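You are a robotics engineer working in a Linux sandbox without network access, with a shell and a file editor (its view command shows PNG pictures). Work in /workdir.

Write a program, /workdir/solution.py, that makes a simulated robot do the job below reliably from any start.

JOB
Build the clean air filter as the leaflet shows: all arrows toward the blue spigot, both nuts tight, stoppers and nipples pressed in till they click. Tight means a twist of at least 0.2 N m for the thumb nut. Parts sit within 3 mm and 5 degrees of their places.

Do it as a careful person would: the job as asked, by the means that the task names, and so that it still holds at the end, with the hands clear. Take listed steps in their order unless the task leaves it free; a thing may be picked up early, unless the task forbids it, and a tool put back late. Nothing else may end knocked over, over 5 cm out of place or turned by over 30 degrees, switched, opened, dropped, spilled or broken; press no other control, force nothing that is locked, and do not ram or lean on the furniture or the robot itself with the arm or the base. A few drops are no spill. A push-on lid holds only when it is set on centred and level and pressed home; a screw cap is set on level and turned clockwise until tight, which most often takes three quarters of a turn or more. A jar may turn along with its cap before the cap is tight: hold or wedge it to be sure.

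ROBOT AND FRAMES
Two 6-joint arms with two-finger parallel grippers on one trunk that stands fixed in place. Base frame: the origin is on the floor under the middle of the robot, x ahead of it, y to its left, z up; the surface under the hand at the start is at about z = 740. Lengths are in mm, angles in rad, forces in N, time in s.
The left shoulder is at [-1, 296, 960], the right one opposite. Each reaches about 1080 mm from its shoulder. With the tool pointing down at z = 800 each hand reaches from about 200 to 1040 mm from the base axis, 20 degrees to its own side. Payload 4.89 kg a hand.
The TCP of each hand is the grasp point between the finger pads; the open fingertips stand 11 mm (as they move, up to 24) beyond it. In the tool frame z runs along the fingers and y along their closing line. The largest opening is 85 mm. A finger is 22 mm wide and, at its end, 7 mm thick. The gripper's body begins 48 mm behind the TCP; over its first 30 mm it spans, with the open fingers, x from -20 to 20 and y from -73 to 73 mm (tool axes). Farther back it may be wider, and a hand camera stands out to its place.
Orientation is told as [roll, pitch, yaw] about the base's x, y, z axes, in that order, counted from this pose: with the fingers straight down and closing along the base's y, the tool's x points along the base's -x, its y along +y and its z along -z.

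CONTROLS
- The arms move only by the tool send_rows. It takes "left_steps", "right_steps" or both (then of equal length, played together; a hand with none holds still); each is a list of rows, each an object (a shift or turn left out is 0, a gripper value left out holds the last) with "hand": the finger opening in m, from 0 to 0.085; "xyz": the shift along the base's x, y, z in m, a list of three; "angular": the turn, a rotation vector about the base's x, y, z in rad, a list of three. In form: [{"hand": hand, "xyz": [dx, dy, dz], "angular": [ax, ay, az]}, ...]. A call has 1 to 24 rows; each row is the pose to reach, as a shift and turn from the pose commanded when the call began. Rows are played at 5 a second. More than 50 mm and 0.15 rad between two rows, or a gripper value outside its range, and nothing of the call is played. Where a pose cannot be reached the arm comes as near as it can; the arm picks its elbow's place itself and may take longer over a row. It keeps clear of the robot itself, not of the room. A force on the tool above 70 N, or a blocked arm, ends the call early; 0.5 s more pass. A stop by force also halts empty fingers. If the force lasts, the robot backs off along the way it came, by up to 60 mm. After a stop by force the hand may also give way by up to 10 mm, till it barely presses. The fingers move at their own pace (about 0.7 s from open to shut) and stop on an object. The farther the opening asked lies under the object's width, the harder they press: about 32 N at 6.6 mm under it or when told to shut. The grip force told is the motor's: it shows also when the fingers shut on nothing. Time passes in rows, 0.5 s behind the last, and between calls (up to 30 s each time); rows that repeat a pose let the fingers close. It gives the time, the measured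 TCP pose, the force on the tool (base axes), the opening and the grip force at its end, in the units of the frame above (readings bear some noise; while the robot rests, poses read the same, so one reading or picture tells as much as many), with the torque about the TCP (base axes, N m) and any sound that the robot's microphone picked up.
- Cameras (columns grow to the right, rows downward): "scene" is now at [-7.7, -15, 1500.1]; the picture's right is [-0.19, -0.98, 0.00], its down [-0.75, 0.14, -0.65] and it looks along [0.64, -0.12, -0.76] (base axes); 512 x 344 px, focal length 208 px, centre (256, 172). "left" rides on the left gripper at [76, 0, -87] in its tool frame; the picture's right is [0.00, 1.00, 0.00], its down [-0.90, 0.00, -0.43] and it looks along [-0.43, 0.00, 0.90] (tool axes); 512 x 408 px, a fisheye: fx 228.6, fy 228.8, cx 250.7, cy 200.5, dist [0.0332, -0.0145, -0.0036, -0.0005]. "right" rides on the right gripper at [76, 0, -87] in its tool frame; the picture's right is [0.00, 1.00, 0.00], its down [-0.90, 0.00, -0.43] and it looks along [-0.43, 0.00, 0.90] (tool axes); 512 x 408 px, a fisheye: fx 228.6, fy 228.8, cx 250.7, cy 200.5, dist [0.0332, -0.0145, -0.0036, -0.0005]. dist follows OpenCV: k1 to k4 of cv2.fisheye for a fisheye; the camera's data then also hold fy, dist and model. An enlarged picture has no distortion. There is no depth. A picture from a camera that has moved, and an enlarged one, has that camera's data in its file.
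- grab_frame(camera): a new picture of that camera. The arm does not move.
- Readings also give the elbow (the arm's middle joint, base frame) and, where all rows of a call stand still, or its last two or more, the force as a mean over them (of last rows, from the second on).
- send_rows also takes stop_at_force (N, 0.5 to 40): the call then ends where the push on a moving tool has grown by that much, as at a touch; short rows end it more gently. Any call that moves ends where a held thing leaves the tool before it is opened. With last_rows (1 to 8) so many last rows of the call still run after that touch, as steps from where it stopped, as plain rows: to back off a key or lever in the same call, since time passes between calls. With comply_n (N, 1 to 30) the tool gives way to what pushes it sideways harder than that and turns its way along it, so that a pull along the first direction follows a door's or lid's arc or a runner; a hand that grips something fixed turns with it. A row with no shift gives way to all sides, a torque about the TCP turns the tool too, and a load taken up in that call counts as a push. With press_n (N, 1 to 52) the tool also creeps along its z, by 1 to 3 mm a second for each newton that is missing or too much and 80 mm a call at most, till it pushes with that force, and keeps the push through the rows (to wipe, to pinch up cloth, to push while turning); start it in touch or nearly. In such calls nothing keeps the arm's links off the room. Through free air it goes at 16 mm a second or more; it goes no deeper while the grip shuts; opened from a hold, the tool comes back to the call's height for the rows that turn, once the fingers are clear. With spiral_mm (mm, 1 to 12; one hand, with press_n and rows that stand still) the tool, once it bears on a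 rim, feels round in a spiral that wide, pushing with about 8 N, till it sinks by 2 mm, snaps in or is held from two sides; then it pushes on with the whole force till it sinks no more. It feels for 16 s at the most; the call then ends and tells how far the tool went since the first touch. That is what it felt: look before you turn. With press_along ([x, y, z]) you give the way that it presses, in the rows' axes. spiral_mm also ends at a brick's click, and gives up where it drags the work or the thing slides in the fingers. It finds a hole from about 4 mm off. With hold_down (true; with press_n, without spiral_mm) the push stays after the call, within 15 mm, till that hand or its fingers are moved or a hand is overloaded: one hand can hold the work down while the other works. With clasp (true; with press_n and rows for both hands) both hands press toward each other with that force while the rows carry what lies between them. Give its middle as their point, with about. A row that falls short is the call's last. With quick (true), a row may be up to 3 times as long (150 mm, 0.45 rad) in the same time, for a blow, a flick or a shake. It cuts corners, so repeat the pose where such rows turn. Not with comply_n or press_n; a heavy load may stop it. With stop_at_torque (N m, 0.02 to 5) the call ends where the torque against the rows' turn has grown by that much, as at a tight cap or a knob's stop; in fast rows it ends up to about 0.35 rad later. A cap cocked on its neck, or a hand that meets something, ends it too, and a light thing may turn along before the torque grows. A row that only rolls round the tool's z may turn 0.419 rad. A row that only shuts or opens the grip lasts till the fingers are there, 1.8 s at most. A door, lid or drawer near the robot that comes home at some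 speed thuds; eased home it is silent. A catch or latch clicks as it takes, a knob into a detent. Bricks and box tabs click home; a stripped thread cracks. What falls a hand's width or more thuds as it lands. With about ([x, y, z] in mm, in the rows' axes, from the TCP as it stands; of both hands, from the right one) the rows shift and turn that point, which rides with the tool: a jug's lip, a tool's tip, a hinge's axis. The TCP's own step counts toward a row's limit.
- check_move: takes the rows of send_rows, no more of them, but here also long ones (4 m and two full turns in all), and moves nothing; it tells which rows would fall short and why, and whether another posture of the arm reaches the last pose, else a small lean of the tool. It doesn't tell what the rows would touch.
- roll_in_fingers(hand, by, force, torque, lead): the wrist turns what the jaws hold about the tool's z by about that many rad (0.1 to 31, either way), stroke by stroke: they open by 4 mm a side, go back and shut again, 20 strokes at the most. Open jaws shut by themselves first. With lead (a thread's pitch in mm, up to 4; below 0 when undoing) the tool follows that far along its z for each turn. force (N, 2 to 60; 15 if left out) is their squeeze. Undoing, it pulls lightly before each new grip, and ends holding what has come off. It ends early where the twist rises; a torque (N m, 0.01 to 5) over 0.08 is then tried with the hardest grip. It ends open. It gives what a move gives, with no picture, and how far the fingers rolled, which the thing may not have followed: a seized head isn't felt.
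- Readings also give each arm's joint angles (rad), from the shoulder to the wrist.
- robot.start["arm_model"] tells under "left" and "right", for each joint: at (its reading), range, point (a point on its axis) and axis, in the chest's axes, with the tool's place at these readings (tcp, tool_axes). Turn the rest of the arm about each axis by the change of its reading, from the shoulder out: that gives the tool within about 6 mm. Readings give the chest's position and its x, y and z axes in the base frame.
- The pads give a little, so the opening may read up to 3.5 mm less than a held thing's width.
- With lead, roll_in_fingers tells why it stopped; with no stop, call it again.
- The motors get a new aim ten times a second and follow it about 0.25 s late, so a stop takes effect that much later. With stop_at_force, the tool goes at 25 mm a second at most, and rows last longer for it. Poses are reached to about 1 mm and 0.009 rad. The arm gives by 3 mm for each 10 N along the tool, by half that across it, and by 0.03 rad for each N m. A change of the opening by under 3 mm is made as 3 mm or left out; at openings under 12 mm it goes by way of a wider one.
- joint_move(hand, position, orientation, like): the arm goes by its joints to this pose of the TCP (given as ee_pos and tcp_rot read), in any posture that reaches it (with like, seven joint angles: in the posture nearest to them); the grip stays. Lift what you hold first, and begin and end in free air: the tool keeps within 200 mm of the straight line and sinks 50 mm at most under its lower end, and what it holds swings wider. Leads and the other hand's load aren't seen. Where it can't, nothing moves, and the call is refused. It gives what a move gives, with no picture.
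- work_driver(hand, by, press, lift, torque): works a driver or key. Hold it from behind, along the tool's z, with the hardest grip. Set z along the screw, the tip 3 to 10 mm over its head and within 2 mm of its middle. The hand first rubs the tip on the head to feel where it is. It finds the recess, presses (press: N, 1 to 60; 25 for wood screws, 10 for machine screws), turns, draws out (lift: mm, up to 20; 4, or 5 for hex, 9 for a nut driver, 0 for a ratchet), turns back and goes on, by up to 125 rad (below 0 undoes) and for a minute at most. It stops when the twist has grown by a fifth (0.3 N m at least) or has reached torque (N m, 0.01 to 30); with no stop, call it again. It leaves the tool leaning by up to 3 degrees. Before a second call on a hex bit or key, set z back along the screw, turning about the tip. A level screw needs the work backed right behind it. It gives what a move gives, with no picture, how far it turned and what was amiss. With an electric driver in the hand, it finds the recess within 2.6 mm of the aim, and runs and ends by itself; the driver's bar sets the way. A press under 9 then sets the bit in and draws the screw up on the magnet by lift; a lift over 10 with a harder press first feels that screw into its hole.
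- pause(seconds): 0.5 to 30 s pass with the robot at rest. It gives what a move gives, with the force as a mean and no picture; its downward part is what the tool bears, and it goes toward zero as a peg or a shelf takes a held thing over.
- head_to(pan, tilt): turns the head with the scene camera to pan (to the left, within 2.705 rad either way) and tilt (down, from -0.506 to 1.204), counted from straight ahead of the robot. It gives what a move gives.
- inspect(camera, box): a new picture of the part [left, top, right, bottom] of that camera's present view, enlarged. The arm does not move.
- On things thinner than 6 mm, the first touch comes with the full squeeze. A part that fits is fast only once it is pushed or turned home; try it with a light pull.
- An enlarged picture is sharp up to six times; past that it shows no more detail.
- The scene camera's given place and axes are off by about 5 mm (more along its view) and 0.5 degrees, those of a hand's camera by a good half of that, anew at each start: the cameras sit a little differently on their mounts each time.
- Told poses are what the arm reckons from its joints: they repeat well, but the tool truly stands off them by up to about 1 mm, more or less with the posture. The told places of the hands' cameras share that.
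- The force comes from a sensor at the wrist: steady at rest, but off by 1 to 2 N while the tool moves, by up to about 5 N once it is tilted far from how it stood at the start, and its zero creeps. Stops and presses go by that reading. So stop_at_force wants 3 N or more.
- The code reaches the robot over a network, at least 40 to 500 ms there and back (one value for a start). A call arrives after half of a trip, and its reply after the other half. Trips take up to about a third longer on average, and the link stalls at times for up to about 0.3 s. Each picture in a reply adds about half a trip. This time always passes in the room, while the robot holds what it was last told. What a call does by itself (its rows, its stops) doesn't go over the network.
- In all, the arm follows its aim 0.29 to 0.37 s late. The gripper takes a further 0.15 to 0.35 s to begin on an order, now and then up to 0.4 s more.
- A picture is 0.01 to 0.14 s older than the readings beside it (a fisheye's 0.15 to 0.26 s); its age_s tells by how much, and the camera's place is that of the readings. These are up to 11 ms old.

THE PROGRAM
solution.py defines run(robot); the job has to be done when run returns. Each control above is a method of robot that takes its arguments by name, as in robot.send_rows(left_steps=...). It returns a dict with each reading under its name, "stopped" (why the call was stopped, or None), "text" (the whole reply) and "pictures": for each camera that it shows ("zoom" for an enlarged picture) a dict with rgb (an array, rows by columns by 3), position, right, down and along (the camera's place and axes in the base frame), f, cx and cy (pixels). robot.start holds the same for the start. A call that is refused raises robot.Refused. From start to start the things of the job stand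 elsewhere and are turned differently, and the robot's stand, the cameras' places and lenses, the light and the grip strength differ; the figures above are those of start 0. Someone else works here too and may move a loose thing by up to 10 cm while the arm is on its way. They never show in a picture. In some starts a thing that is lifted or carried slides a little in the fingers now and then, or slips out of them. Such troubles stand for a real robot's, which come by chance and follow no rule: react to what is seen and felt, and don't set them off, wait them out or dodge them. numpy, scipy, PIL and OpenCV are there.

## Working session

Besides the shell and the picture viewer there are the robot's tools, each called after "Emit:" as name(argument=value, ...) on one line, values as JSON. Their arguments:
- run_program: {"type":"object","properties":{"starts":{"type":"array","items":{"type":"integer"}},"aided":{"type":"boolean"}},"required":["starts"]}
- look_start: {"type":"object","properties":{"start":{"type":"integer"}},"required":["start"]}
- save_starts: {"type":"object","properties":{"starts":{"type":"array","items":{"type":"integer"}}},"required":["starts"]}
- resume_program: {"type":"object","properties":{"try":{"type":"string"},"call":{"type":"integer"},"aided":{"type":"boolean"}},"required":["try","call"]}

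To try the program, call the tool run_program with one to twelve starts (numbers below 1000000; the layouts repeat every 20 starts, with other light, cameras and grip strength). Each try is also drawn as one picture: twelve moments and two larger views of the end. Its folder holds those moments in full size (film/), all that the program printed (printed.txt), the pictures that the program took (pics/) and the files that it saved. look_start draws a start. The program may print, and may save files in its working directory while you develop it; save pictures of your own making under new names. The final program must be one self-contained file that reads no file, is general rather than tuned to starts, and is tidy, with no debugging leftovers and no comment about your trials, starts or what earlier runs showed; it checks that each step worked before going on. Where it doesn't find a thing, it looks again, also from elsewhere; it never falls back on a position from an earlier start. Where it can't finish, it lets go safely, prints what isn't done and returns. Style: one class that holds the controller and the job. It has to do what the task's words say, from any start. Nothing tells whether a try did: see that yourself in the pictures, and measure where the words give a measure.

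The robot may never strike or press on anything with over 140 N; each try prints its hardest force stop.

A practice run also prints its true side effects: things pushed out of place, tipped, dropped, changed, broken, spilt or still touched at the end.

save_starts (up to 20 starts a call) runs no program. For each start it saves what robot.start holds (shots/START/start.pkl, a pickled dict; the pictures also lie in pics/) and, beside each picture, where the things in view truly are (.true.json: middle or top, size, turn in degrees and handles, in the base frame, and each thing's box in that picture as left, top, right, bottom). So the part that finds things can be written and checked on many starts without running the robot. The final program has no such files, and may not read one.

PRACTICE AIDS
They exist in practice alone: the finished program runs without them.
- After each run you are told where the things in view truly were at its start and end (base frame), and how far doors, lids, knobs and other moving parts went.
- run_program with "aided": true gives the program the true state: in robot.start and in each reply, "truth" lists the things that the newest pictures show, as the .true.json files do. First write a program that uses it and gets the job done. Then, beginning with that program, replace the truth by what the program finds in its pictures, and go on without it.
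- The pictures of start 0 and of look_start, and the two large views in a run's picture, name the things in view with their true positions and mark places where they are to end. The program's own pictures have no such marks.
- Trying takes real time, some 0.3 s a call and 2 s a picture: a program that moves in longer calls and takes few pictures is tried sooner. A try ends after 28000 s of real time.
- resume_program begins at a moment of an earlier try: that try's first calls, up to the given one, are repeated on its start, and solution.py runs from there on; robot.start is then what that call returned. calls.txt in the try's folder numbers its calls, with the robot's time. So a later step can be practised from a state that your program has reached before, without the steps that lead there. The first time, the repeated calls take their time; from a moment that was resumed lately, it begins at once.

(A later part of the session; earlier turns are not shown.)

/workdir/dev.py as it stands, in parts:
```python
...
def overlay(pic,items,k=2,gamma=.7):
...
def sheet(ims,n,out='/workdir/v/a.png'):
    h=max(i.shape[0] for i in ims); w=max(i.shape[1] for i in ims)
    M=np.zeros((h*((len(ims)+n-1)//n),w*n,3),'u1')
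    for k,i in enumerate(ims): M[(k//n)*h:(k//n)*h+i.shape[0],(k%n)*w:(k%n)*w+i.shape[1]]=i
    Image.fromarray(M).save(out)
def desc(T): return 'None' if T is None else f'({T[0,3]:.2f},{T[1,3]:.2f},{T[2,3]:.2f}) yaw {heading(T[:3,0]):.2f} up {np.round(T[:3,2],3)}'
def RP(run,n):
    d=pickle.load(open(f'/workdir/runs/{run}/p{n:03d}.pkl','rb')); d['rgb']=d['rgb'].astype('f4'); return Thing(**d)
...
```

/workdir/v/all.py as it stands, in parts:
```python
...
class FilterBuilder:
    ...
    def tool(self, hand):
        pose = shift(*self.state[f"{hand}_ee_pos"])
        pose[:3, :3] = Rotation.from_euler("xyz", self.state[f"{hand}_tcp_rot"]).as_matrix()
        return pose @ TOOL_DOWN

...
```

View /workdir/v/a.png

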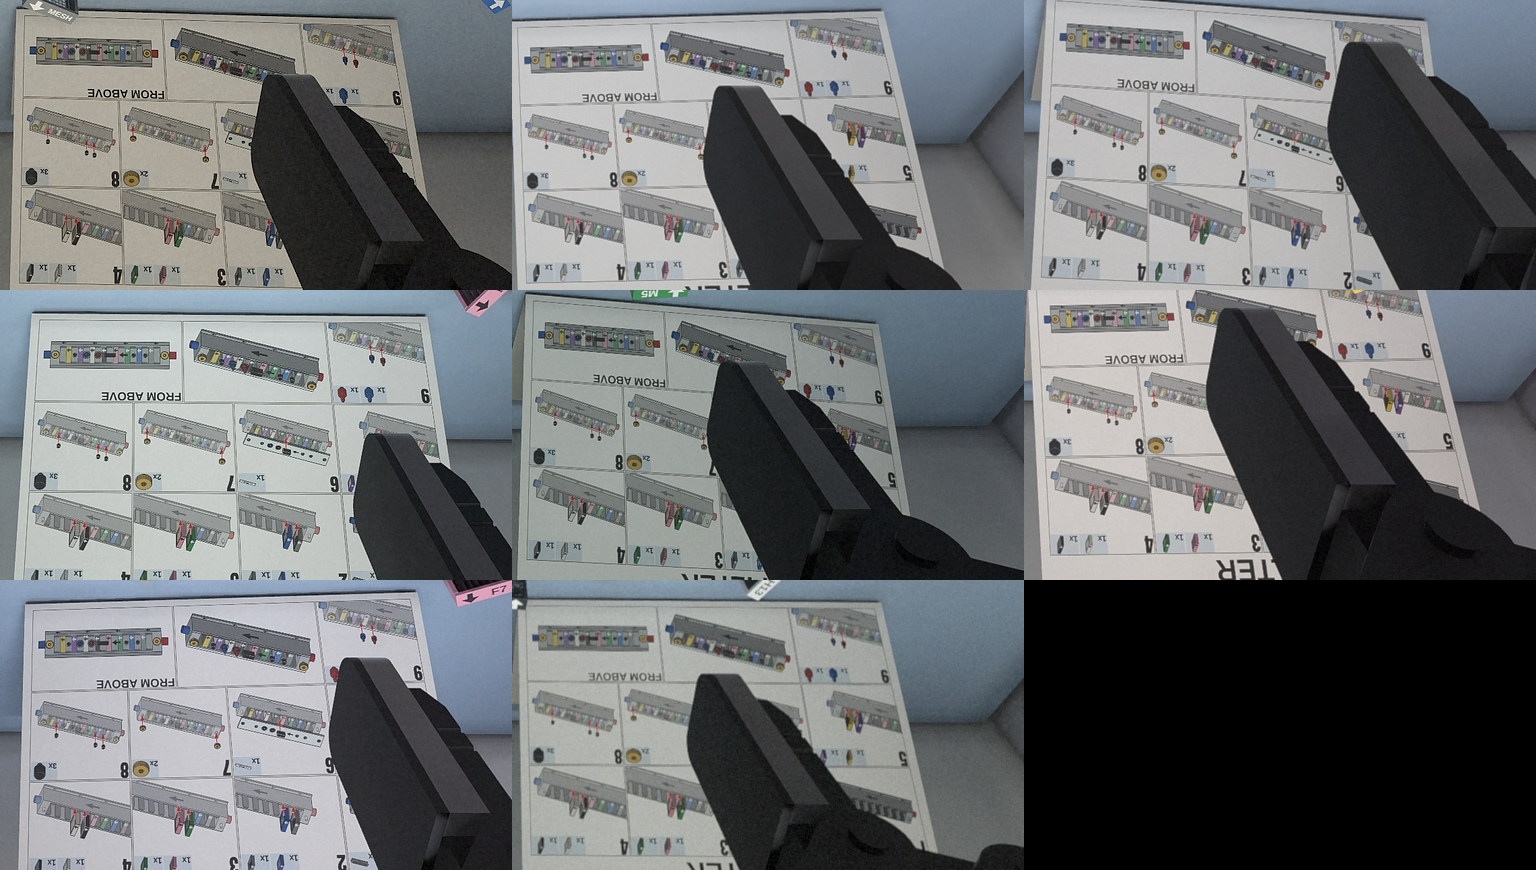

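```bash
cd /workdir; sed -n '/PLAN stopper at \[ 434.4/,/would not go in/p' runs/011_start0/log.txt | cut -c1-200; for s in 1 10 48 118; do echo == $s; sed -n '/PLAN thumb/,$p' runs/011_start$s/log.txt | grep -v "seated\|does not stand\|roll" | cut -c1-180 | head -60; done
```

```text
PLAN stopper at [ 434.4  -365.06] left w16 o30 tilt 40 cam high cost 2.2 direct 0.3s #323
  [95] #327 t1000 confirm stopper 0.72 d [0.95 1.04 0.  ] r [0.   0.   0.24] 
  [95] #330 t1007 grasp stopper 15.60 d [ 0.54 -0.15 -0.26] r [-0.04  0.25 -0.14] 
  [96] #333 t1014 seat cover 0.75 d [-0.1   0.15  0.  ] r [0.   0.   0.51] 
  [97] #334 t1014 grip stopper 0.82 d [-1.57 -0.68  1.07] r [ 0.05  3.19 -0.06] 
  [97] #337 t1020 insert stopper 3.64 d [ 0.29 -0.8   3.64] r [ 0.11 -0.06 -0.23] F [1.8, -1.7, 1.8] z 843.5
  [98] #339 t1022 seat cover 0.75 d [ 0.08 -0.37  0.  ] r [ 0.  0. -0.] 
  [99] #340 t1022 grip stopper 0.60 d [0.84 0.27 1.82] r [-0.09 -2.48  0.11] 
  [99] #343 t1027 insert stopper 4.24 d [-0.78 -0.05  4.24] r [-0.15 -0.05 -0.1 ] F [1.6, -1.5, 2.7] z 846.8
  [100] #345 t1029 seat cover 0.75 d [0.09 0.04 0.  ] r [0. 0. 0.] 
  [101] #346 t1029 grip stopper 0.74 d [-0.11 -0.03  0.81] r [-0.05  3.05  0.07] 
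  [101] #349 t1034 insert stopper 4.22 d [0.02 0.01 4.22] r [-0.32  0.27 -0.07] F [1.2, -2.0, 3.2] z 846.0
  [102] #351 t1036 seat cover 0.76 d [-0.12  0.3   0.  ] r [0.   0.   0.01] 
  [103] #352 t1036 grip stopper 0.70 d [-0.01 -0.13  0.3 ] r [-0.04 -2.19  0.05] 
  [103] #355 t1041 insert stopper 3.78 d [0.3  0.13 3.78] r [-0.15 -0.06 -0.06] F [1.5, -1.3, 2.9] z 846.6
  [104] #357 t1043 seat cover 0.76 d [-0.08  0.01  0.  ] r [ 0.    0.   -0.01] 
  [105] #358 t1043 grip stopper 0.75 d [-0.09 -0.05  0.32] r [-0.15  1.76  0.19] 
  [105] #361 t1048 insert stopper 3.87 d [-0.13 -0.07  3.87] r [-0.3  -0.2  -0.11] F [1.5, -1.1, 2.2] z 846.1
  [106] #363 t1050 seat cover 0.75 d [ 0.24 -0.14  0.  ] r [0. 0. 0.] 
  [107] #364 t1050 grip stopper 0.78 d [-0.13  0.24 -0.04] r [-0.07 -0.64  0.09] 
  [107] #368 t1057 insert stopper 3.63 d [0.57 0.63 3.63] r [-0.63 -0.5  -0.42] F [1.3, -2.1, 2.1] z 846.0
  [108] #370 t1059 seat cover 0.74 d [0.01 0.24 0.  ] r [0. 0. 0.] 
  [109] #371 t1059 grip stopper 0.75 d [ 0.15 -0.01 -0.03] r [-0.03  0.72  0.04] 
  [109] #374 t1064 insert stopper 3.73 d [-0.22 -0.69  3.73] r [-0.24 -0.28  0.02] F [1.4, -1.0, 2.2] z 845.9
  [110] #376 t1066 seat cover 0.75 d [-0.05 -0.15  0.  ] r [ 0.  0. -0.] 
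  [111] #377 t1066 grip stopper 0.76 d [ 0.08 -0.   -0.07] r [-0.02 -0.82  0.03] 
  [111] #381 t1073 insert stopper 3.68 d [-0.12  0.16  3.68] r [-0.17 -0.03  0.1 ] F [1.0, -1.5, 2.8] z 846.2
  [112] #383 t1075 seat cover 0.75 d [ 0.  -0.4  0. ] r [ 0.    0.   -0.04] 
  [113] #384 t1075 grip stopper 0.76 d [-0.11 -0.12 -0.09] r [-0.04  0.84  0.05] 
  [113] #389 t1082 insert stopper 3.96 d [-0.42  0.61  3.96] r [-0.42  0.23 -0.02] F [0.7, -1.3, 2.3] z 846.0
  [114] #391 t1084 seat cover 0.76 d [-0.29  0.27  0.  ] r [0.   0.   0.02] 
  [115] #392 t1084 grip stopper 0.76 d [-0.15 -0.19  0.21] r [-0.02 -0.85  0.03] 
  [115] #395 t1090 insert stopper 3.81 d [0.29 0.24 3.81] r [ 0.05  0.13 -0.05] F [1.6, -1.2, 2.7] z 846.2
  [116] #397 t1092 seat cover 0.75 d [0.22 0.2  0.  ] r [0.   0.   0.01] 
  [117] #398 t1092 grip stopper 0.78 d [ 0.37  0.31 -0.03] r [-0.02  0.89  0.03] 
  [117] #401 t1097 insert stopper 3.70 d [-0.39 -0.56  3.7 ] r [-0.04  0.16  0.42] F [1.6, -1.2, 2.4] z 846.0
TROUBLE [118] #402 t1096.7 stopper: it would not go in; tool (705.0,-29.0,846.0) yaw 111.3 up [ 0.27 -0.76 -0.59] w 15.6
== 1
PLAN thumb nut at [877.18 181.6 ] left w26 o40 tilt 0 cam low cost 0.2 direct 1.9s #212
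  [62] #214 t380 confirm nut 0.77 d [-0.24  1.83  0.  ] r [0.   0.   0.22] 
  [62] #218 t388 grasp nut 26.80 d [-0.44  0.37 -0.1 ] r [-0.13 -0.09  0.1 ] 
  [63] #221 t392 seat cover 0.83 d [0.18 0.93 0.  ] r [0.   0.   0.07] 
  [64] #222 t392 grip nut 0.68 d [-0.81  0.36  0.71] r [-0.01 -0.56  0.  ] 
  [64] #227 t399 insert nut -0.55 d [ 0.18 -0.54 -0.55] r [-0.    0.46  0.31] F [-0.6, 0.1, -0.3] z 852.9
PLAN thumb nut at [ 798.17 -253.83] right w26 o40 tilt 0 cam low cost 1.7 direct 1.0s #233
  [66] #236 t599 confirm nut 0.73 d [ 0.23 -0.32  0.  ] r [ 0.    0.   -0.02] 
  [66] #239 t605 grasp nut 26.80 d [-0.1  -0.05  0.6 ] r [ 0.14 -0.15 -0.41] 
  [67] #242 t610 seat cover 0.83 d [ 0.82 -0.4   0.  ] r [ 0.    0.   -0.05] 
  [68] #243 t610 grip nut 0.64 d [-0.7  -0.3   0.52] r [ 0.05 -0.51  0.  ] 
  [68] #248 t616 insert nut -0.46 d [ 0.02 -0.09 -0.46] r [-0.09 -0.43 -0.04] F [-0.4, 0.1, 0.7] z 853.5
PLAN stopper at [633.89  51.62] right w16 o30 tilt 40 cam low cost 0.3 direct 0.5s #254
  [70] #256 t795 confirm stopper 0.66 d [-0.69 -0.45  0.  ] r [-0.   -0.   -0.19] 
  [70] #259 t802 grasp stopper 16.10 d [ 0.49 -0.14 -0.06] r [ 0.3  -0.31  0.16] 
  [71] #262 t809 seat cover 0.81 d [-1.87 -0.5   0.  ] r [ 0.    0.   -0.11] 
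  [72] #263 t809 grip stopper 0.82 d [-0.79 -0.43  1.78] r [-0.08  0.48 -0.09] 
  [72] #266 t813 insert stopper -2.29 d [-0.07  0.65 -2.29] r [ 0.21 -0.02 -0.1 ] F [-3.5, 1.3, 7.3] z 841.1
   #272 t825.7 send_rows ['heard: snap']
  [73] #272 t826 press stopper 1.00 d [-0.45  0.61 -0.53] r [ 0.28 -0.5   0.16] F [-6.7, -0.8, 26.8] z 854.5
PLAN stopper at [ 428.23 -140.33] right w16 o30 tilt 40 cam high cost 0.3 direct 0.4s #273
  [74] #275 t832 confirm stopper 0.52 d [ 0.49 -0.47  0.  ] r [ 0.   -0.    0.37] 
  [74] #278 t839 grasp stopper 0.00 d [ 0.17 -0.68  0.04] r [ 0.    0.09 -0.01] 
TROUBLE [75] #280 t840.8 stopper: the fingers did not close on it; tool (427.1,-119.7,766.5) yaw -85.2 up [ 0.05 -0.64 -0.77] w 29.9
  [76] #283 t846 seat cover 0.91 d [-0.4   0.76  0.  ] r [ 0.    0.   -0.12] 
  [80] #290 t852 seat cover 0.82 d [ 0.07 -0.42  0.  ] r [0.   0.   0.06] 
PLAN stopper at [ 579.93 -402.18] right w16 o30 tilt 0 cam low cost 0.3 relay [462.33 -99.43] 6.4s #291
  [82] #293 t862 confirm stopper 0.59 d [-1.07 -0.49  0.  ] r [ 0.    0.   -2.57] 
  [82] #296 t870 grasp stopper 15.60 d [ 0.27 -0.03 -0.6 ] r [ 0.36 -0.17 -0.18] 
  [83] #299 t875 grip stopper 0.69 d [-0.99  0.6   0.94] r [-0.    1.37  0.04] 
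PLAN stopper at [462.33 -99.43] right w16 o30 tilt 40 cam high cost 0.1 direct 0.8s #305
  [84] #307 t890 confirm stopper 0.61 d [-1.84  0.74  0.  ] r [-0.   -0.   -0.63] 
  [84] #310 t897 grasp stopper 16.10 d [ 0.09  0.01 -1.06] r [ 0.01 -0.01  0.14] 
  [85] #313 t903 seat cover 0.71 d [-0.08  0.23  0.  ] r [ 0.    0.   -0.02] 
  [86] #314 t903 grip stopper 0.68 d [-0.79 -0.47  0.96] r [ 0.13  4.85 -0.16] 
  [86] #318 t909 insert stopper 1.70 d [0.82 0.64 1.7 ] r [-0.07 -0.34 -0.48] F [0.9, 0.8, -0.4] z 842.0
   #324 t920.1 send_rows ['heard: snap']
  [87] #324 t920 press stopper 1.00 d [ 1.12  0.64 -0.23] r [0.05 0.03 0.12] F [0.8, 0.3, 2.8] z 854.8
PLAN stopper at [ 386.41 -426.92] right w16 o30 tilt 15 cam high cost 2.7 direct 0.2s #325
  [88] #327 t926 confirm stopper 0.34 d [-10.22   9.63   0.  ] r [0.   0.   0.38] 
TROUBLE [89] #328 t925.6 stopper: it is no longer where it was; tool (400.7,-426.9,844.4) yaw 179.8 up [-0.26 -0.   -0.96] w 49.7
  [90] #331 t931 seat cover 0.88 d [ 1.09 -0.14  0.  ] r [0.   0.   0.02] 
  [94] #338 t937 seat cover 0.92 d [0.24 0.14 0.  ] r [ 0.    0.   -0.02] 
  [98] #345 t943 seat cover 0.91 d [-0.17 -0.16  0.  ] r [0. 0. 0.] 
  [102] #352 t949 seat cover 0.91 d [-0.08  0.07  0.  ] r [ 0.    0.   -0.01] 
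  [106] #359 t954 seat cover 0.91 d [-0.23  0.    0.  ] r [0.   0.   0.01] 
  [110] #366 t960 seat cover 0.91 d [ 0.3  -0.08  0.  ] r [ 0.  0. -0.] 
  [114] #373 t966 seat cover 0.91 d [0.07 0.11 0.  ] r [ 0.    0.   -0.02] 
  [118] #380 t971 seat cover 0.91 d [-0.19  0.15  0.  ] r [ 0.    0.   -0.01] 
  [122] #387 t977 seat cover 0.92 d [ 0.25 -0.24  0.  ] r [0. 0. 0.] 
END t 985.1 fitted 13
== 10
PLAN thumb nut at [ 761.98 -150.73] right w26 o40 tilt 0 cam low cost 0.3 direct 3.3s #202
  [59] #205 t379 confirm nut 0.73 d [-0.55  0.06  0.  ] r [0.   0.   0.02] 
  [59] #208 t386 grasp nut 26.60 d [ 0.37 -0.43  0.  ] r [-0.3   0.06 -0.11] 
  [60] #211 t390 seat cover 0.79 d [-1.09 -0.59  0.  ] r [0.   0.   0.17] 
  [61] #212 t390 grip nut 0.60 d [-0.71 -0.94  0.87] r [-0.17 -0.07 -0.  ] 
  [61] #215 t395 insert nut -0.87 d [ 0.23 -0.14 -0.87] r [ 0.09 -0.27  0.04] F [0.8, 0.4, 0.4] z 852.9
PLAN thumb nut at [ 550.41 -421.91] right w26 o40 tilt 0 cam low cost 4.6 direct 8.1s #222
  [63] #224 t634 confirm nut 0.74 d [-0.41 -0.19  0.  ] r [ 0.    0.   -0.01] 
  [63] #227 t641 grasp nut 25.90 d [-0.6  0.5  0. ] r [0.  0.  0.1] 
  [64] #230 t646 seat cover 0.85 d [ 0.85 -0.14  0.  ] r [0.   0.   0.19] 
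  [65] #231 t646 grip nut 0.64 d [-0.75  0.58  0.94] r [ 0.16 -0.61  0.  ] 
  [65] #236 t652 insert nut -0.35 d [-0.14  0.1  -0.35] r [ 0.2   0.39 -0.07] F [0.0, 0.7, 0.4] z 853.5
PLAN stopper at [ 536.07 -262.97] right w16 o30 tilt 40 cam low cost 0.6 direct 0.7s #242
  [67] #244 t824 confirm stopper 0.63 d [-0.06 -0.3   0.  ] r [-0.   -0.   -0.07] 
  [67] #247 t831 grasp stopper 15.90 d [-0.3  -0.68 -0.16] r [ 0.41 -0.14  0.14] 
  [68] #251 t839 seat cover 0.84 d [-1.36  0.42  0.  ] r [ 0.    0.   -0.01] 
  [69] #252 t839 grip stopper 0.73 d [-0.6  -0.26  1.23] r [-0.09  0.73 -0.1 ] 
  [69] #257 t846 insert stopper -1.60 d [-0.31  0.67 -1.6 ] r [-0.    0.1   0.24] F [-0.6, 0.7, 1.6] z 841.6
   #263 t858.6 send_rows ['heard: snap']
  [70] #263 t859 press stopper 1.00 d [0.62 0.18 0.5 ] r [0.05 0.03 0.09] F [-0.3, 0.0, 2.7] z 855.6
PLAN stopper at [ 634.   -344.45] right w22 o36 tilt 0 cam low cost 5.8 relay [419.   -98.17] 6.9s #264
  [71] #266 t870 confirm stopper 0.59 d [ 0.09 -0.39  0.  ] r [ 0.   -0.   -0.61] 
  [71] #271 t880 grasp stopper 21.50 d [0.51 0.06 0.2 ] r [ 0.12 -0.17  0.2 ] 
  [72] #274 t886 grip stopper 0.81 d [-1.2  -0.86  1.48] r [0.03 0.18 0.03] 
PLAN stopper at [419.   -98.17] right w16 o30 tilt 40 cam high cost 0.3 direct 0.9s #279
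  [73] #282 t904 confirm stopper 0.52 d [ 2.04 -0.68  0.  ] r [ 0.   -0.    0.22] 
  [73] #285 t912 grasp stopper 15.50 d [-0.05  0.39 -0.36] r [ 0.01 -0.13 -0.1 ] 
  [74] #288 t918 seat cover 0.70 d [ 1.34 -0.12  0.  ] r [ 0.    0.   -0.11] 
  [75] #289 t918 grip stopper 0.75 d [-1.31  0.08  1.7 ] r [-0.    0.67  0.  ] 
  [75] #292 t923 insert stopper 2.70 d [0.34 0.48 2.7 ] r [ 0.01 -0.02 -0.27] F [1.1, 0.4, 1.1] z 844.9
  [76] #294 t925 seat cover 0.72 d [ 0.66 -0.21  0.  ] r [ 0.    0.   -0.08] 
  [77] #295 t925 grip stopper 0.72 d [-0.58 -0.19  0.55] r [ 0.02 -0.64 -0.02] 
  [77] #298 t930 insert stopper -0.74 d [ 1.35  0.28 -0.74] r [ 0.13 -0.02 -0.14] F [0.9, 0.1, 1.5] z 841.6
   #304 t941.3 send_rows ['heard: snap']
  [78] #304 t941 press stopper 1.00 d [0.7 0.1 0.5] r [-0.04 -0.28 -0.18] F [-0.3, 0.0, 2.6] z 855.6
PLAN stopper at [ 337.78 -321.31] right w16 o30 tilt 40 cam high cost 0.3 direct 0.2s #305
  [79] #307 t947 confirm stopper 0.40 d [-1.5   2.81  0.  ] r [  0.    -0.   -13.05] 
TROUBLE [80] #308 t946.6 stopper: it is no longer where it was; tool (358.5,-316.1,843.3) yaw -166.7 up [-0.63 -0.14 -0.77] w 50.3
  [81] #311 t952 seat cover 0.91 d [-0.82  0.35  0.  ] r [0.   0.   0.12] 
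  [85] #318 t958 seat cover 0.90 d [ 0.22 -0.51  0.  ] r [0.   0.   0.02] 
  [87] #324 t967 press stopper 0.00 d [  0.11  -0.22 -13.6 ] r [-0.23  0.01 -0.17] F [-0.5, -0.3, 2.6] z 841.5
  [87] #328 t974 press stopper 0.00 d [  0.21  -0.32 -13.7 ] r [ 0.29 -0.01 -0.23] F [-0.9, 0.0, 4.2] z 841.4
TROUBLE [88] #330 t975.6 stopper: it did not click; tool (637.1,-201.1,859.6) yaw 178.2 up [ 0.    0.01 -1.  ] w 0.0
  [89] #333 t979 seat cover 0.90 d [0.28 0.33 0.  ] r [0.   0.   0.02] 
  [93] #340 t984 seat cover 0.91 d [-0.2  -0.21  0.  ] r [ 0.    0.   -0.03] 
  [97] #347 t991 seat cover 0.91 d [-0.08 -0.18  0.  ] r [0.   0.   0.01] 
  [101] #354 t997 seat cover 0.91 d [0.06 0.12 0.  ] r [0. 0. 0.] 
  [105] #361 t1003 seat cover 0.90 d [-0.23  0.15  0.  ] r [0.   0.   0.02] 
SURVEY t 1022.5 [111] red nip 425,107 0.71; blue ni 742,84 0.64; stopper 338,-322 0.32
PLAN stopper at [ 337.69 -321.88] right w16 o30 tilt 40 cam high cost 0.3 direct 0.2s #372
  [112] #374 t1028 confirm stopper 0.40 d [-1.42  1.72  0.  ] r [  0.    -0.   -13.52] 
TROUBLE [113] #375 t1027.8 stopper: it is no longer where it was; tool (359.1,-317.5,843.6) yaw -167.0 up [-0.62 -0.15 -0.77] w 50.0
  [114] #378 t1033 seat cover 0.91 d [ 0.14 -0.29  0.  ] r [ 0.    0.   -0.03] 
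  [118] #385 t1039 seat cover 0.91 d [-0.09  0.06  0.  ] r [ 0.    0.   -0.01] 
SURVEY t 1058.8 [124] red nip 425,107 0.71; blue ni 742,84 0.64; stopper 338,-322 0.36
PLAN stopper at [ 337.61 -321.51] right w16 o30 tilt 40 cam high cost 0.3 direct 0.2s #396
  [125] #398 t1064 confirm stopper 0.40 d [-1.12  2.5   0.  ] r [  0.    -0.   -11.91] 
TROUBLE [126] #399 t1063.9 stopper: it is no longer where it was; tool (359.4,-317.8,843.8) yaw -168.3 up [-0.63 -0.13 -0.76] w 50.0
END t 1069.4 fitted 13
== 48
PLAN thumb nut at [824.45 -98.29] right w26 o40 tilt 0 cam low cost 0.2 direct 1.5s #230
  [64] #232 t483 confirm nut 0.74 d [-1.03  0.57  0.  ] r [0.   0.   0.11] 
  [64] #237 t493 grasp nut 25.90 d [-0.12 -0.58  0.2 ] r [ 0.02 -0.11  0.09] 
  [65] #240 t498 seat cover 0.84 d [-0.38 -0.42  0.  ] r [0.   0.   0.05] 
  [66] #241 t498 grip nut 0.67 d [-0.25 -0.42  1.3 ] r [-0.   -0.37 -0.  ] 
  [66] #246 t506 insert nut -1.29 d [ 0.57 -0.04 -1.29] r [-0.25 -0.03  0.18] F [-0.1, -0.4, 1.4] z 853.1
PLAN thumb nut at [707.18 253.63] left w26 o40 tilt 0 cam low cost 3.3 relay [527.94  16.69] 28.4s #252
  [68] #255 t714 confirm nut 0.76 d [ 0.1  -0.48  0.  ] r [ 0.    0.   -0.02] 
  [68] #258 t722 grasp nut 25.90 d [0.42 0.45 0.1 ] r [-0.42 -0.04 -0.35] 
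  [69] #261 t727 grip nut 0.67 d [-0.21  0.64  1.  ] r [ 0.11 -0.42  0.  ] 
PLAN thumb nut at [527.94  16.69] right w26 o40 tilt 0 cam low cost 1.8 direct 3.3s #265
  [70] #268 t749 confirm nut 0.78 d [-0.47  0.05  0.  ] r [0.   0.   0.03] 
  [70] #271 t757 grasp nut 25.90 d [-0.17 -0.24  0.1 ] r [ 0.    0.   -0.01] 
  [71] #274 t763 seat cover 0.85 d [1.08 0.2  0.  ] r [0.   0.   0.02] 
  [72] #275 t763 grip nut 0.68 d [ 0.25 -0.04  0.97] r [ 0.01 -0.26  0.  ] 
  [72] #280 t772 insert nut -0.76 d [ 0.02  0.22 -0.76] r [0.1  0.06 0.04] F [0.5, 0.1, -0.2] z 853.2
PLAN stopper at [734.56 109.98] right w16 o30 tilt 15 cam high cost 3.0 direct 0.3s #286
  [74] #288 t944 confirm stopper 0.57 d [-0.24 -0.41  0.  ] r [0.   0.   0.27] 
  [74] #292 t954 grasp stopper 16.00 d [-0.55  0.18 -0.03] r [ 0.03  0.19 -0.21] 
  [75] #296 t963 seat cover 0.89 d [-0.54  0.49  0.  ] r [ 0.    0.   -0.19] 
  [76] #297 t963 grip stopper 0.74 d [-0.95  1.42  1.36] r [-0.02  1.61  0.1 ] 
TROUBLE [77] #298 t962.9 stopper: it has slid too far in the fingers; tool (694.1,-26.4,968.1) yaw 171.1 up [ 0.95 -0.15 -0.26] w 16.0
  [78] #302 t973 grip stopper 0.63 d [-0.66 -0.68  1.24] r [ 0.02  0.04 -0.11] 
  [79] #309 t987 seat cover 0.91 d [-0.77 -0.86  0.  ] r [ 0.    0.   -0.01] 
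PLAN stopper at [734.32 109.57] right w16 o30 tilt 15 cam high cost 3.0 direct 0.3s #310
  [81] #312 t991 confirm stopper 0.57 d [3.17 0.16 0.  ] r [-0.    0.   -0.47] 
  [81] #316 t1001 grasp stopper 15.70 d [ 0.17 -0.03 -0.23] r [ 0.24 -0.02 -0.07] 
  [82] #320 t1010 seat cover 0.88 d [0.45 0.56 0.  ] r [ 0.    0.   -0.05] 
  [83] #321 t1010 grip stopper 0.77 d [-0.8   0.25  0.59] r [ 0.01  1.49 -0.03] 
TROUBLE [84] #322 t1009.8 stopper: it has slid too far in the fingers; tool (692.9,-26.8,968.2) yaw 170.9 up [ 0.95 -0.17 -0.26] w 15.7
  [85] #326 t1020 grip stopper 0.73 d [-0.65 -0.08  1.03] r [ 0.    0.05 -0.01] 
  [86] #332 t1033 seat cover 0.91 d [-0.63 -0.39  0.  ] r [0.   0.   0.06] 
PLAN stopper at [737.49 109.73] right w16 o30 tilt 15 cam high cost 3.0 direct 0.3s #333
  [88] #335 t1037 confirm stopper 0.52 d [ 0.72 -0.29  0.  ] r [ 0.    0.   -0.04] 
  [88] #338 t1045 grasp stopper 16.00 d [ 0.04 -0.74 -0.43] r [-0.22  0.21 -0.02] 
  [89] #342 t1054 seat cover 0.87 d [0.34 0.79 0.  ] r [ 0.    0.   -0.06] 
  [90] #343 t1054 grip stopper 0.75 d [-0.15  1.11  1.05] r [-0.01  1.51  0.03] 
TROUBLE [91] #344 t1054.1 stopper: it has slid too far in the fingers; tool (693.5,-25.4,967.9) yaw 170.0 up [ 0.95 -0.15 -0.27] w 16.0
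  [92] #348 t1064 grip stopper 0.72 d [-1.26 -0.37  0.74] r [-0.   -0.    0.01] 
  [93] #354 t1077 seat cover 0.91 d [-0.07 -0.93  0.  ] r [0.   0.   0.05] 
  [97] #361 t1085 seat cover 0.89 d [-0.17  0.23  0.  ] r [0.   0.   0.01] 
PLAN stopper at [738.22 109.45] right w16 o30 tilt 15 cam high cost 3.0 direct 0.4s #362
  [99] #364 t1090 confirm stopper 0.56 d [-0.94 -1.33  0.  ] r [ 0.   -0.   -0.52] 
  [99] #368 t1099 grasp stopper 15.70 d [-0.55 -0.76 -0.03] r [ 0.16 -0.12 -0.13] 
  [100] #372 t1108 seat cover 0.88 d [0.49 0.44 0.  ] r [ 0.    0.   -0.08] 
  [101] #373 t1108 grip stopper 0.72 d [-0.87  1.46  0.59] r [-0.03  1.56  0.13] 
TROUBLE [102] #374 t1108.3 stopper: it has slid too far in the fingers; tool (692.5,-26.0,967.6) yaw 171.4 up [ 0.95 -0.15 -0.26] w 15.7
  [103] #378 t1118 grip stopper 0.70 d [-0.7  -0.61  0.98] r [-0.01  0.03  0.02] 
  [104] #386 t1134 seat cover 0.91 d [-0.54 -0.42  0.  ] r [0.   0.   0.08] 
  [108] #393 t1142 seat cover 0.86 d [-0.   -0.24  0.  ] r [ 0.  0. -0.] 
PLAN stopper at [737.28 108.11] right w16 o30 tilt 15 cam high cost 3.0 direct 0.3s #394
  [110] #396 t1147 confirm stopper 0.54 d [ 1.03 -1.98  0.  ] r [ 0.   -0.   -0.35] 
  [110] #399 t1156 grasp stopper 15.70 d [ 0.24 -0.62  0.07] r [ 0.1   0.04 -0.1 ] 
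  [111] #403 t1164 seat cover 0.88 d [0.74 0.57 0.  ] r [ 0.    0.   -0.05] 
  [112] #404 t1164 grip stopper 0.77 d [-0.86  0.54  0.91] r [-0.01  1.53  0.05] 
TROUBLE [113] #405 t1164.5 stopper: it has slid too far in the fingers; tool (692.4,-26.6,967.8) yaw 170.3 up [ 0.95 -0.15 -0.26] w 15.7
  [114] #409 t1175 grip stopper 0.73 d [-0.47 -0.37  0.72] r [-0.01 -0.17  0.04] 
  [115] #417 t1190 seat cover 0.91 d [-0.73 -0.41  0.  ] r [0.   0.   0.05] 
  [119] #424 t1198 seat cover 0.87 d [-0.18  0.09  0.  ] r [ 0.  0. -0.] 
PLAN stopper at [738.3  106.14] right w16 o30 tilt 15 cam high cost 3.0 direct 0.3s #425
== 118
PLAN thumb nut at [836.63  33.27] right w26 o40 tilt 0 cam low cost 0.3 direct 1.1s #233
  [64] #235 t454 confirm nut 0.72 d [-0.27 -0.06  0.  ] r [ 0.  0. -0.] 
  [64] #238 t461 grasp nut 26.50 d [-0.26 -0.21 -0.3 ] r [ 0.08  0.19 -0.2 ] 
  [65] #241 t466 seat cover 0.83 d [-0.52  0.77  0.  ] r [ 0.    0.   -0.14] 
  [66] #242 t466 grip nut 0.67 d [-0.08  0.28  1.5 ] r [ 0.24 -0.26  0.  ] 
  [66] #246 t472 insert nut -1.25 d [ 0.26 -0.06 -1.25] r [ 0.05 -0.15 -0.18] F [-0.7, -0.3, 0.5] z 852.8
PLAN thumb nut at [488.05 238.78] right w26 o40 tilt 0 cam low cost 0.2 direct 1.1s #252
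  [68] #254 t647 confirm nut 0.74 d [0.54 0.14 0.  ] r [ 0.    0.   -0.04] 
  [68] #257 t655 grasp nut 26.70 d [ 0.01 -0.12  0.2 ] r [ 0.42 -0.13 -0.05] 
  [69] #260 t661 seat cover 0.80 d [ 0.79 -0.27  0.  ] r [ 0.    0.   -0.01] 
  [70] #261 t661 grip nut 0.70 d [-0.25  0.39  1.03] r [ 0.21 -0.34 -0.  ] 
  [70] #266 t668 insert nut -0.98 d [ 0.54  0.15 -0.98] r [-0.15  0.38  0.3 ] F [0.1, 0.3, 1.2] z 853.1
PLAN stopper at [ 679.84 -132.69] right w16.0 o30.0 tilt 0 cam low cost 3.7 relay [514.18  42.02] 8.7s #272
  [72] #274 t851 confirm stopper 0.64 d [-13.18   0.26   0.  ] r [   1.61 -179.99   -0.  ] 
TROUBLE [73] #275 t850.6 stopper: no way to take it was found; tool (678.3,-132.6,841.8) yaw -179.2 up [-0.    0.01 -1.  ] w 50.5
  [74] #278 t859 seat cover 0.85 d [-0.68 -0.11  0.  ] r [ 0.    0.   -0.16] 
  [78] #285 t865 seat cover 0.77 d [0.07 0.36 0.  ] r [ 0.    0.   -0.04] 
SURVEY t 915.3 [87] ?cartri 923,-184 0.46; stopper 729,-365 0.72; stopper 679,-133 0.70; blue ni 804,224 0.67; red nip 601,-450 0.62; stopper 487,-81 0.49; ?stoppe 437,-314 0.33
TROUBLE [88] #307 t915.3 stopper: no way to take it was found; tool (776.5,-414.6,1034.3) yaw 135.3 up [ 0.18 -0.18 -0.96] w 85.3
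  [89] #310 t925 seat cover 0.84 d [ 0.12 -0.02  0.  ] r [0.   0.   0.04] 
  [93] #317 t931 seat cover 0.77 d [-0.33  0.12  0.  ] r [ 0.    0.   -0.06] 
SURVEY t 981.5 [102] stopper 731,-365 0.73; stopper 679,-132 0.72; blue ni 804,224 0.65; red nip 601,-450 0.63; stopper 486,-84 0.63
TROUBLE [103] #339 t981.5 stopper: no way to take it was found; tool (776.4,-414.6,1034.3) yaw 134.9 up [ 0.18 -0.18 -0.97] w 85.3
  [104] #342 t991 seat cover 0.86 d [0.27 0.06 0.  ] r [0.   0.   0.05] 
  [108] #349 t997 seat cover 0.77 d [-0.28 -0.47  0.  ] r [ 0.    0.   -0.04] 
SURVEY t 1048.2 [117] stopper 731,-365 0.72; stopper 679,-132 0.70; blue ni 804,224 0.63; red nip 601,-450 0.61; stopper 486,-83 0.48; ?stoppe 437,-311 0.32
TROUBLE [118] #371 t1048.2 stopper: no way to take it was found; tool (776.3,-414.5,1034.7) yaw 134.8 up [ 0.18 -0.18 -0.97] w 84.8
  [119] #374 t1058 seat cover 0.84 d [0.02 0.35 0.  ] r [0. 0. 0.] 
  [123] #381 t1064 seat cover 0.76 d [-0.13 -0.18  0.  ] r [0.   0.   0.02] 
SURVEY t 1115.3 [132] stopper 730,-365 0.72; stopper 679,-133 0.71; blue ni 804,224 0.67; red nip 601,-450 0.62; stopper 486,-83 0.49; ?stoppe 437,-314 0.31
TROUBLE [133] #403 t1115.3 stopper: no way to take it was found; tool (776.6,-414.7,1034.7) yaw 134.9 up [ 0.18 -0.18 -0.97] w 85.3
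  [134] #406 t1125 seat cover 0.86 d [ 0.34 -0.01  0.  ] r [ 0.  0. -0.] 
END t 1133.7 fitted 11
```

```bash
cd /workdir; cat > v/l.py <<'E'
from dev import *
ims=[]
for n in (116,117,118):
    p=RP('011_start0',n)
    cover=[t for t in p.fitted if t['kind']=='cover'][0]['pose']
    it=[('cover',cover)]
    if p.held: it.append(('stopper',p.tool@p.held[1]))
    ims.append(overlay(p,it if n<118 else [],1.5,.7))
    print(desc(p.tool),desc(cover),desc(p.tool@p.held[1]),desc(p.pose))
sheet(ims,2)
E
python -c "exec(open('v/l.py').read())"
```

```text
(700.20,-10.20,925.20) yaw 110.50 up [ 0.26 -0.75 -0.61] (713.90,-126.97,817.08) yaw -90.15 up [0. 0. 1.] (706.73,-32.40,902.73) yaw -70.19 up [ 0.   -0.01  1.  ] (662.40,98.05,918.72) yaw 19.85 up [ 0.33 -0.92 -0.21]
(700.20,-10.20,925.20) yaw 110.50 up [ 0.26 -0.75 -0.61] (714.12,-126.77,817.08) yaw -90.13 up [0. 0. 1.] (706.73,-32.40,902.73) yaw -70.19 up [ 0.   -0.01  1.  ] (662.40,97.95,918.62) yaw 19.86 up [ 0.33 -0.92 -0.21]
(705.00,-29.00,846.00) yaw 111.30 up [ 0.27 -0.76 -0.59] (714.12,-126.77,817.08) yaw -90.13 up [0. 0. 1.] (712.01,-51.30,823.77) yaw -69.72 up [0. 0. 1.] (666.10,78.47,837.12) yaw 20.31 up [ 0.34 -0.92 -0.19]
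```

View /workdir/v/a.png

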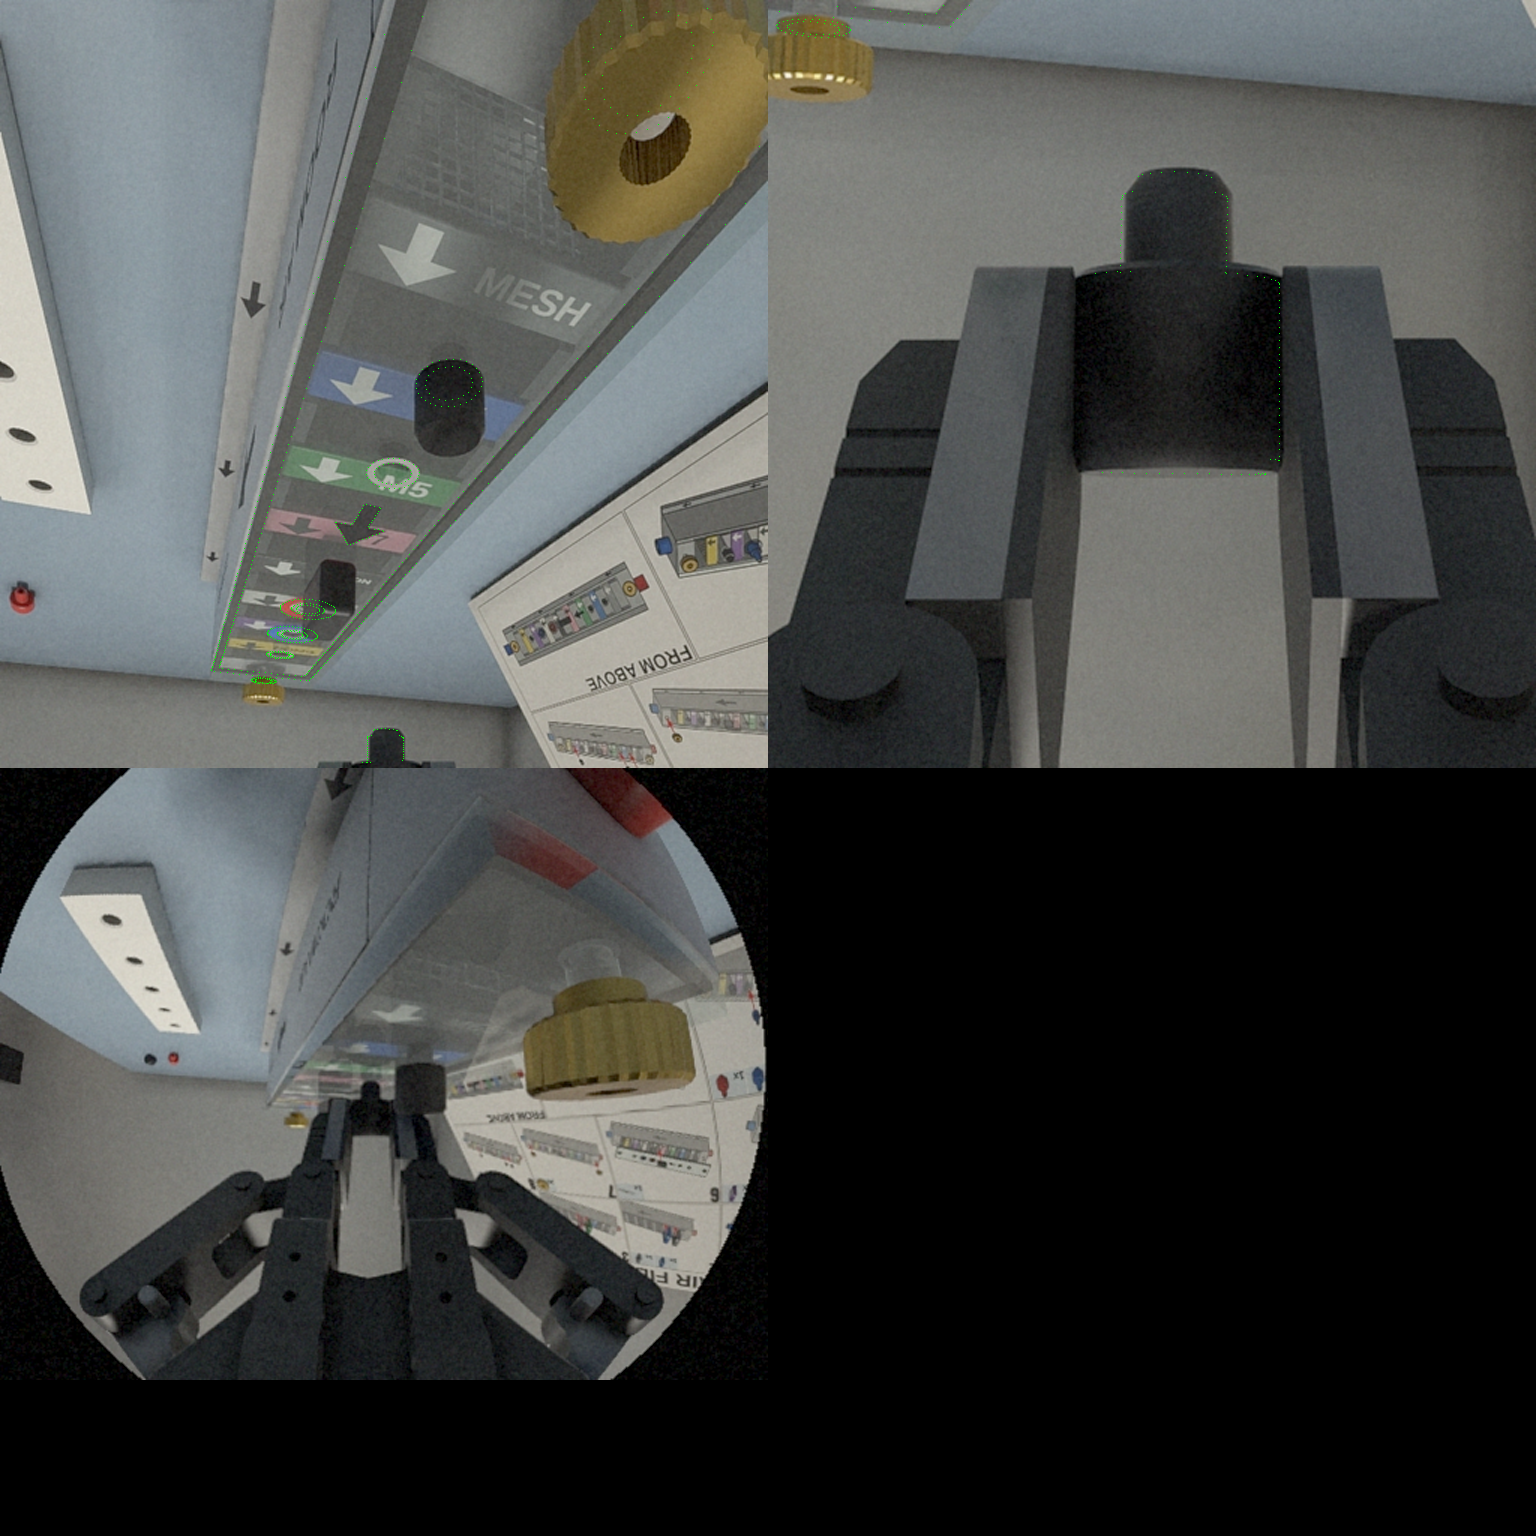

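```bash
cd /workdir; for s in 0 25 48 72 96 118 1 10; do echo == $s; grep -B3 -A1 "left the tool" runs/011_start$s/log.txt | grep -v "confirm\|^--" | cut -c1-170; awk '/ grip /{ s=$0; sub(/.*d \[/,"",s); gsub(/[\]\[r]/," ",s); split(s,a," "); if (a[1]^2+a[3]^2>12 || a[5]^2>30) print "SLIDE",$0}' runs/011_start$s/log.txt | cut -c1-120; done; cat runs/011_start72/calls.txt | sed -n 1,3p
```

```text
== 0
PLAN safety cartridge at [ 674.43 -450.85] right w16 o30 tilt 0 cam low cost 2.3 direct 0.4s #164
  [49] #169 t339 grasp cartridge 16.10 d [ 0.33 -0.26 -0.7 ] r [-0.07  0.09  0.13] 
   #170 t340.7 send_rows ['stopped in row 3 (right hand): the held thing left the tool; the commanded pose is now the measured one']
TROUBLE [50] #171 t340.7 safety cartridge: it slipped out of the fingers; tool (673.7,-449.8,834.8) yaw -49.9 up [-0. -0. -1.] w 0.0
SLIDE   [60] #201 t396 grip cartridge 0.92 d [-0.97 -0.41  8.16] r [0.01 1.05 0.02] 
== 25
== 48
== 72
PLAN medium cartridge at [ 663.05 -512.26] right w16 o30 tilt 0 cam low cost 1.9 direct 0.4s #85
  [31] #90 t189 grasp cartridge 16.10 d [-0.35 -0.35  0.  ] r [0.   0.   0.32] 
   #92 t194.1 send_rows ['stopped in row 15 (right hand): the held thing left the tool; the commanded pose is now the measured one']
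TROUBLE [32] #93 t194.1 medium cartridge: stopped in row 15 (right hand): the held thing left the tool; the commanded pose is now the measured one; tool (605.8,-156.6,926
  [33] #96 t198 seat housing 0.79 d [0.26 0.11 0.  ] r [ 0.    0.   -0.03] 
PLAN fine cartridge at [710.52  38.16] right w16 o30 tilt 0 cam low cost 2.2 direct 0.5s #219
  [94] #224 t516 grasp cartridge 16.10 d [0.38 0.65 0.7 ] r [-0.28 -0.19  0.33] 
   #226 t520.4 send_rows ['heard: thud', 'stopped in row 13 (right hand): the held thing left the tool; the commanded pose is now the measured one']
TROUBLE [95] #227 t520.4 fine cartridge: stopped in row 13 (right hand): the held thing left the tool; the commanded pose is now the measured one; tool (664.7,-45.4,927.0
  [96] #230 t524 seat housing 0.80 d [ 0.16 -0.21  0.  ] r [0.  0.  0.1] 
SLIDE   [29] #77 t164 grip cartridge 0.90 d [-0.08  1.24  5.43] r [0.24 0.29 0.47] 
SLIDE   [101] #244 t547 grip cartridge 0.88 d [-0.1  -0.15  6.2 ] r [ 0.16  0.21 -0.15] 
SLIDE   [152] #424 t804 grip cartridge 0.92 d [-0.22  0.25  3.96] r [ 0.03 -0.35  0.07] 
SLIDE   [212] #631 t1087 grip cartridge 0.93 d [-0.54 -0.73  4.99] r [ 0.22 -0.17 -0.01] 
SLIDE   [239] #721 t1211 grip cartridge 0.90 d [-0.66 -0.76  5.38] r [ 0.13 -0.43 -0.15] 
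SLIDE   [246] #745 t1251 grip cartridge 0.92 d [-0.08  0.3   7.38] r [-0.29 -0.83 -0.09] 
SLIDE   [281] #866 t1414 grip cartridge 0.88 d [-0.18  0.08  5.08] r [ 0.02 -0.28  0.02] 
SLIDE   [291] #901 t1457 grip cartridge 0.92 d [-0.47  0.03  7.2 ] r [ 0.   -0.27  0.07] 
== 96
PLAN medium cartridge at [ 781.04 -105.53] right w16 o30 tilt 0 cam low cost 2.1 direct 0.6s #82
  [32] #89 t179 grasp cartridge 16.00 d [-0.08  0.67 -0.3 ] r [-0.3   0.21 -0.01] 
   #91 t183.8 send_rows ['stopped in row 16 (right hand): the held thing left the tool; the commanded pose is now the measured one']
TROUBLE [33] #92 t183.8 medium cartridge: stopped in row 16 (right hand): the held thing left the tool; the commanded pose is now the measured one; tool (699.1,-23.2,927.
  [34] #95 t187 seat housing 0.77 d [0.24 0.21 0.  ] r [0.   0.   0.01] 
SLIDE   [26] #58 t119 grip cartridge 0.92 d [-1.41 -1.33  4.79] r [-0.13  2.48 -0.38] 
SLIDE   [128] #305 t687 grip cartridge 0.95 d [ 0.1  -0.11 -9.46] r [0.16 2.2  0.05] 
SLIDE   [130] #313 t696 grip cartridge 0.93 d [-0.45  0.34 -9.41] r [ 0.14  2.3  -0.07] 
SLIDE   [132] #321 t706 grip cartridge 0.94 d [ -2.4   -0.24 -21.69] r [-0.26  1.56 -0.17] 
SLIDE   [141] #353 t757 grip cartridge 0.93 d [  0.24  -0.16 -11.34] r [-0.48  2.12 -0.16] 
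SLIDE   [143] #361 t766 grip cartridge 0.89 d [ -0.38   0.18 -14.57] r [-0.02  2.11  0.1 ] 
SLIDE   [145] #365 t773 grip cartridge 0.95 d [-0.65  0.2   4.41] r [-0.15  0.09  0.07] 
SLIDE   [150] #384 t806 grip cartridge 0.92 d [0.4  0.47 4.94] r [0.05 0.39 0.11] 
SLIDE   [152] #392 t816 grip cartridge 0.93 d [  0.43  -0.31 -11.9 ] r [-0.1   2.15 -0.16] 
SLIDE   [154] #400 t826 grip cartridge 0.37 d [ 3.77 -0.09 12.86] r [ 0.06 -6.53 -0.04] 
SLIDE   [156] #404 t832 grip cartridge 0.40 d [ -0.75   0.34 -15.42] r [0.25 3.68 0.25] 
SLIDE   [163] #429 t873 grip cartridge 0.94 d [ -0.37  -0.14 -13.39] r [-0.1   1.18  0.02] 
SLIDE   [165] #437 t883 grip cartridge 0.84 d [ -0.49   0.14 -12.08] r [ 0.33  2.59 -0.04] 
SLIDE   [174] #468 t932 grip cartridge 0.90 d [ -0.1   -0.28 -19.93] r [-0.51  1.63 -0.17] 
SLIDE   [176] #476 t942 grip cartridge 0.90 d [ -1.04   0.35 -18.09] r [-0.01  1.78  0.15] 
SLIDE   [185] #505 t990 grip cartridge 0.95 d [ -0.27  -0.32 -20.83] r [ 0.12  2.11 -0.05] 
SLIDE   [189] #517 t1006 grip cartridge 0.98 d [ -1.9    0.28 -18.57] r [0.21 2.13 0.07] 
SLIDE   [196] #543 t1049 grip cartridge 0.94 d [ -0.6    0.12 -17.91] r [0.1  1.67 0.02] 
SLIDE   [198] #551 t1058 grip cartridge 0.91 d [ -1.18   0.03 -14.11] r [-0.14  2.27  0.08] 
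SLIDE   [209] #587 t1116 grip cartridge 0.81 d [ -1.46   0.68 -16.24] r [0.2  3.04 0.15] 
SLIDE   [214] #606 t1150 grip cartridge 0.94 d [ 0.36 -0.04  6.4 ] r [0.2  0.75 0.16] 
SLIDE   [216] #614 t1160 grip cartridge 0.40 d [  0.97   0.09 -12.09] r [0.04 8.67 0.09] 
SLIDE   [218] #618 t1166 grip cartridge 0.44 d [ -0.56   0.18 -15.31] r [0.31 3.18 0.1 ] 
SLIDE   [226] #644 t1209 grip cartridge 0.92 d [ -0.4    0.11 -15.13] r [-0.65  2.44 -0.19] 
SLIDE   [228] #652 t1219 grip cartridge 0.87 d [ -1.37  -0.14 -11.56] r [0.11 2.74 0.14] 
== 118
== 1
== 10
SLIDE   [33] #96 t182 grip cartridge 0.85 d [ 0.55 -0.52  6.18] r [ 0.18  0.76 -0.26] 
SLIDE   [49] #159 t291 grip cartridge 0.89 d [-0.68 -0.55  5.46] r [ 0.12 -1.53 -0.09] 
1 2.3 s send_rows
2 4.6 s send_rows
3 4.9 s grab_frame
```

```bash
cd /workdir; cat > v/l.py <<'E'
from dev import *
ims=[]
for r,n in (('10',79),('10',70),('118',72),('1',74),('48',74),('0',95),('72',32),('72',33),('96',34)):
    p=RP('011_start'+r,n)
    L=[(t['kind'],t['pose']) for t in p.loose if t['kind']=='stopper'] if r not in('72','96') else []
    ims.append(overlay(p,L,1,.7))
sheet(ims,3)
E
python -c "exec(open('v/l.py').read())"
```

```text
(no output)
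```

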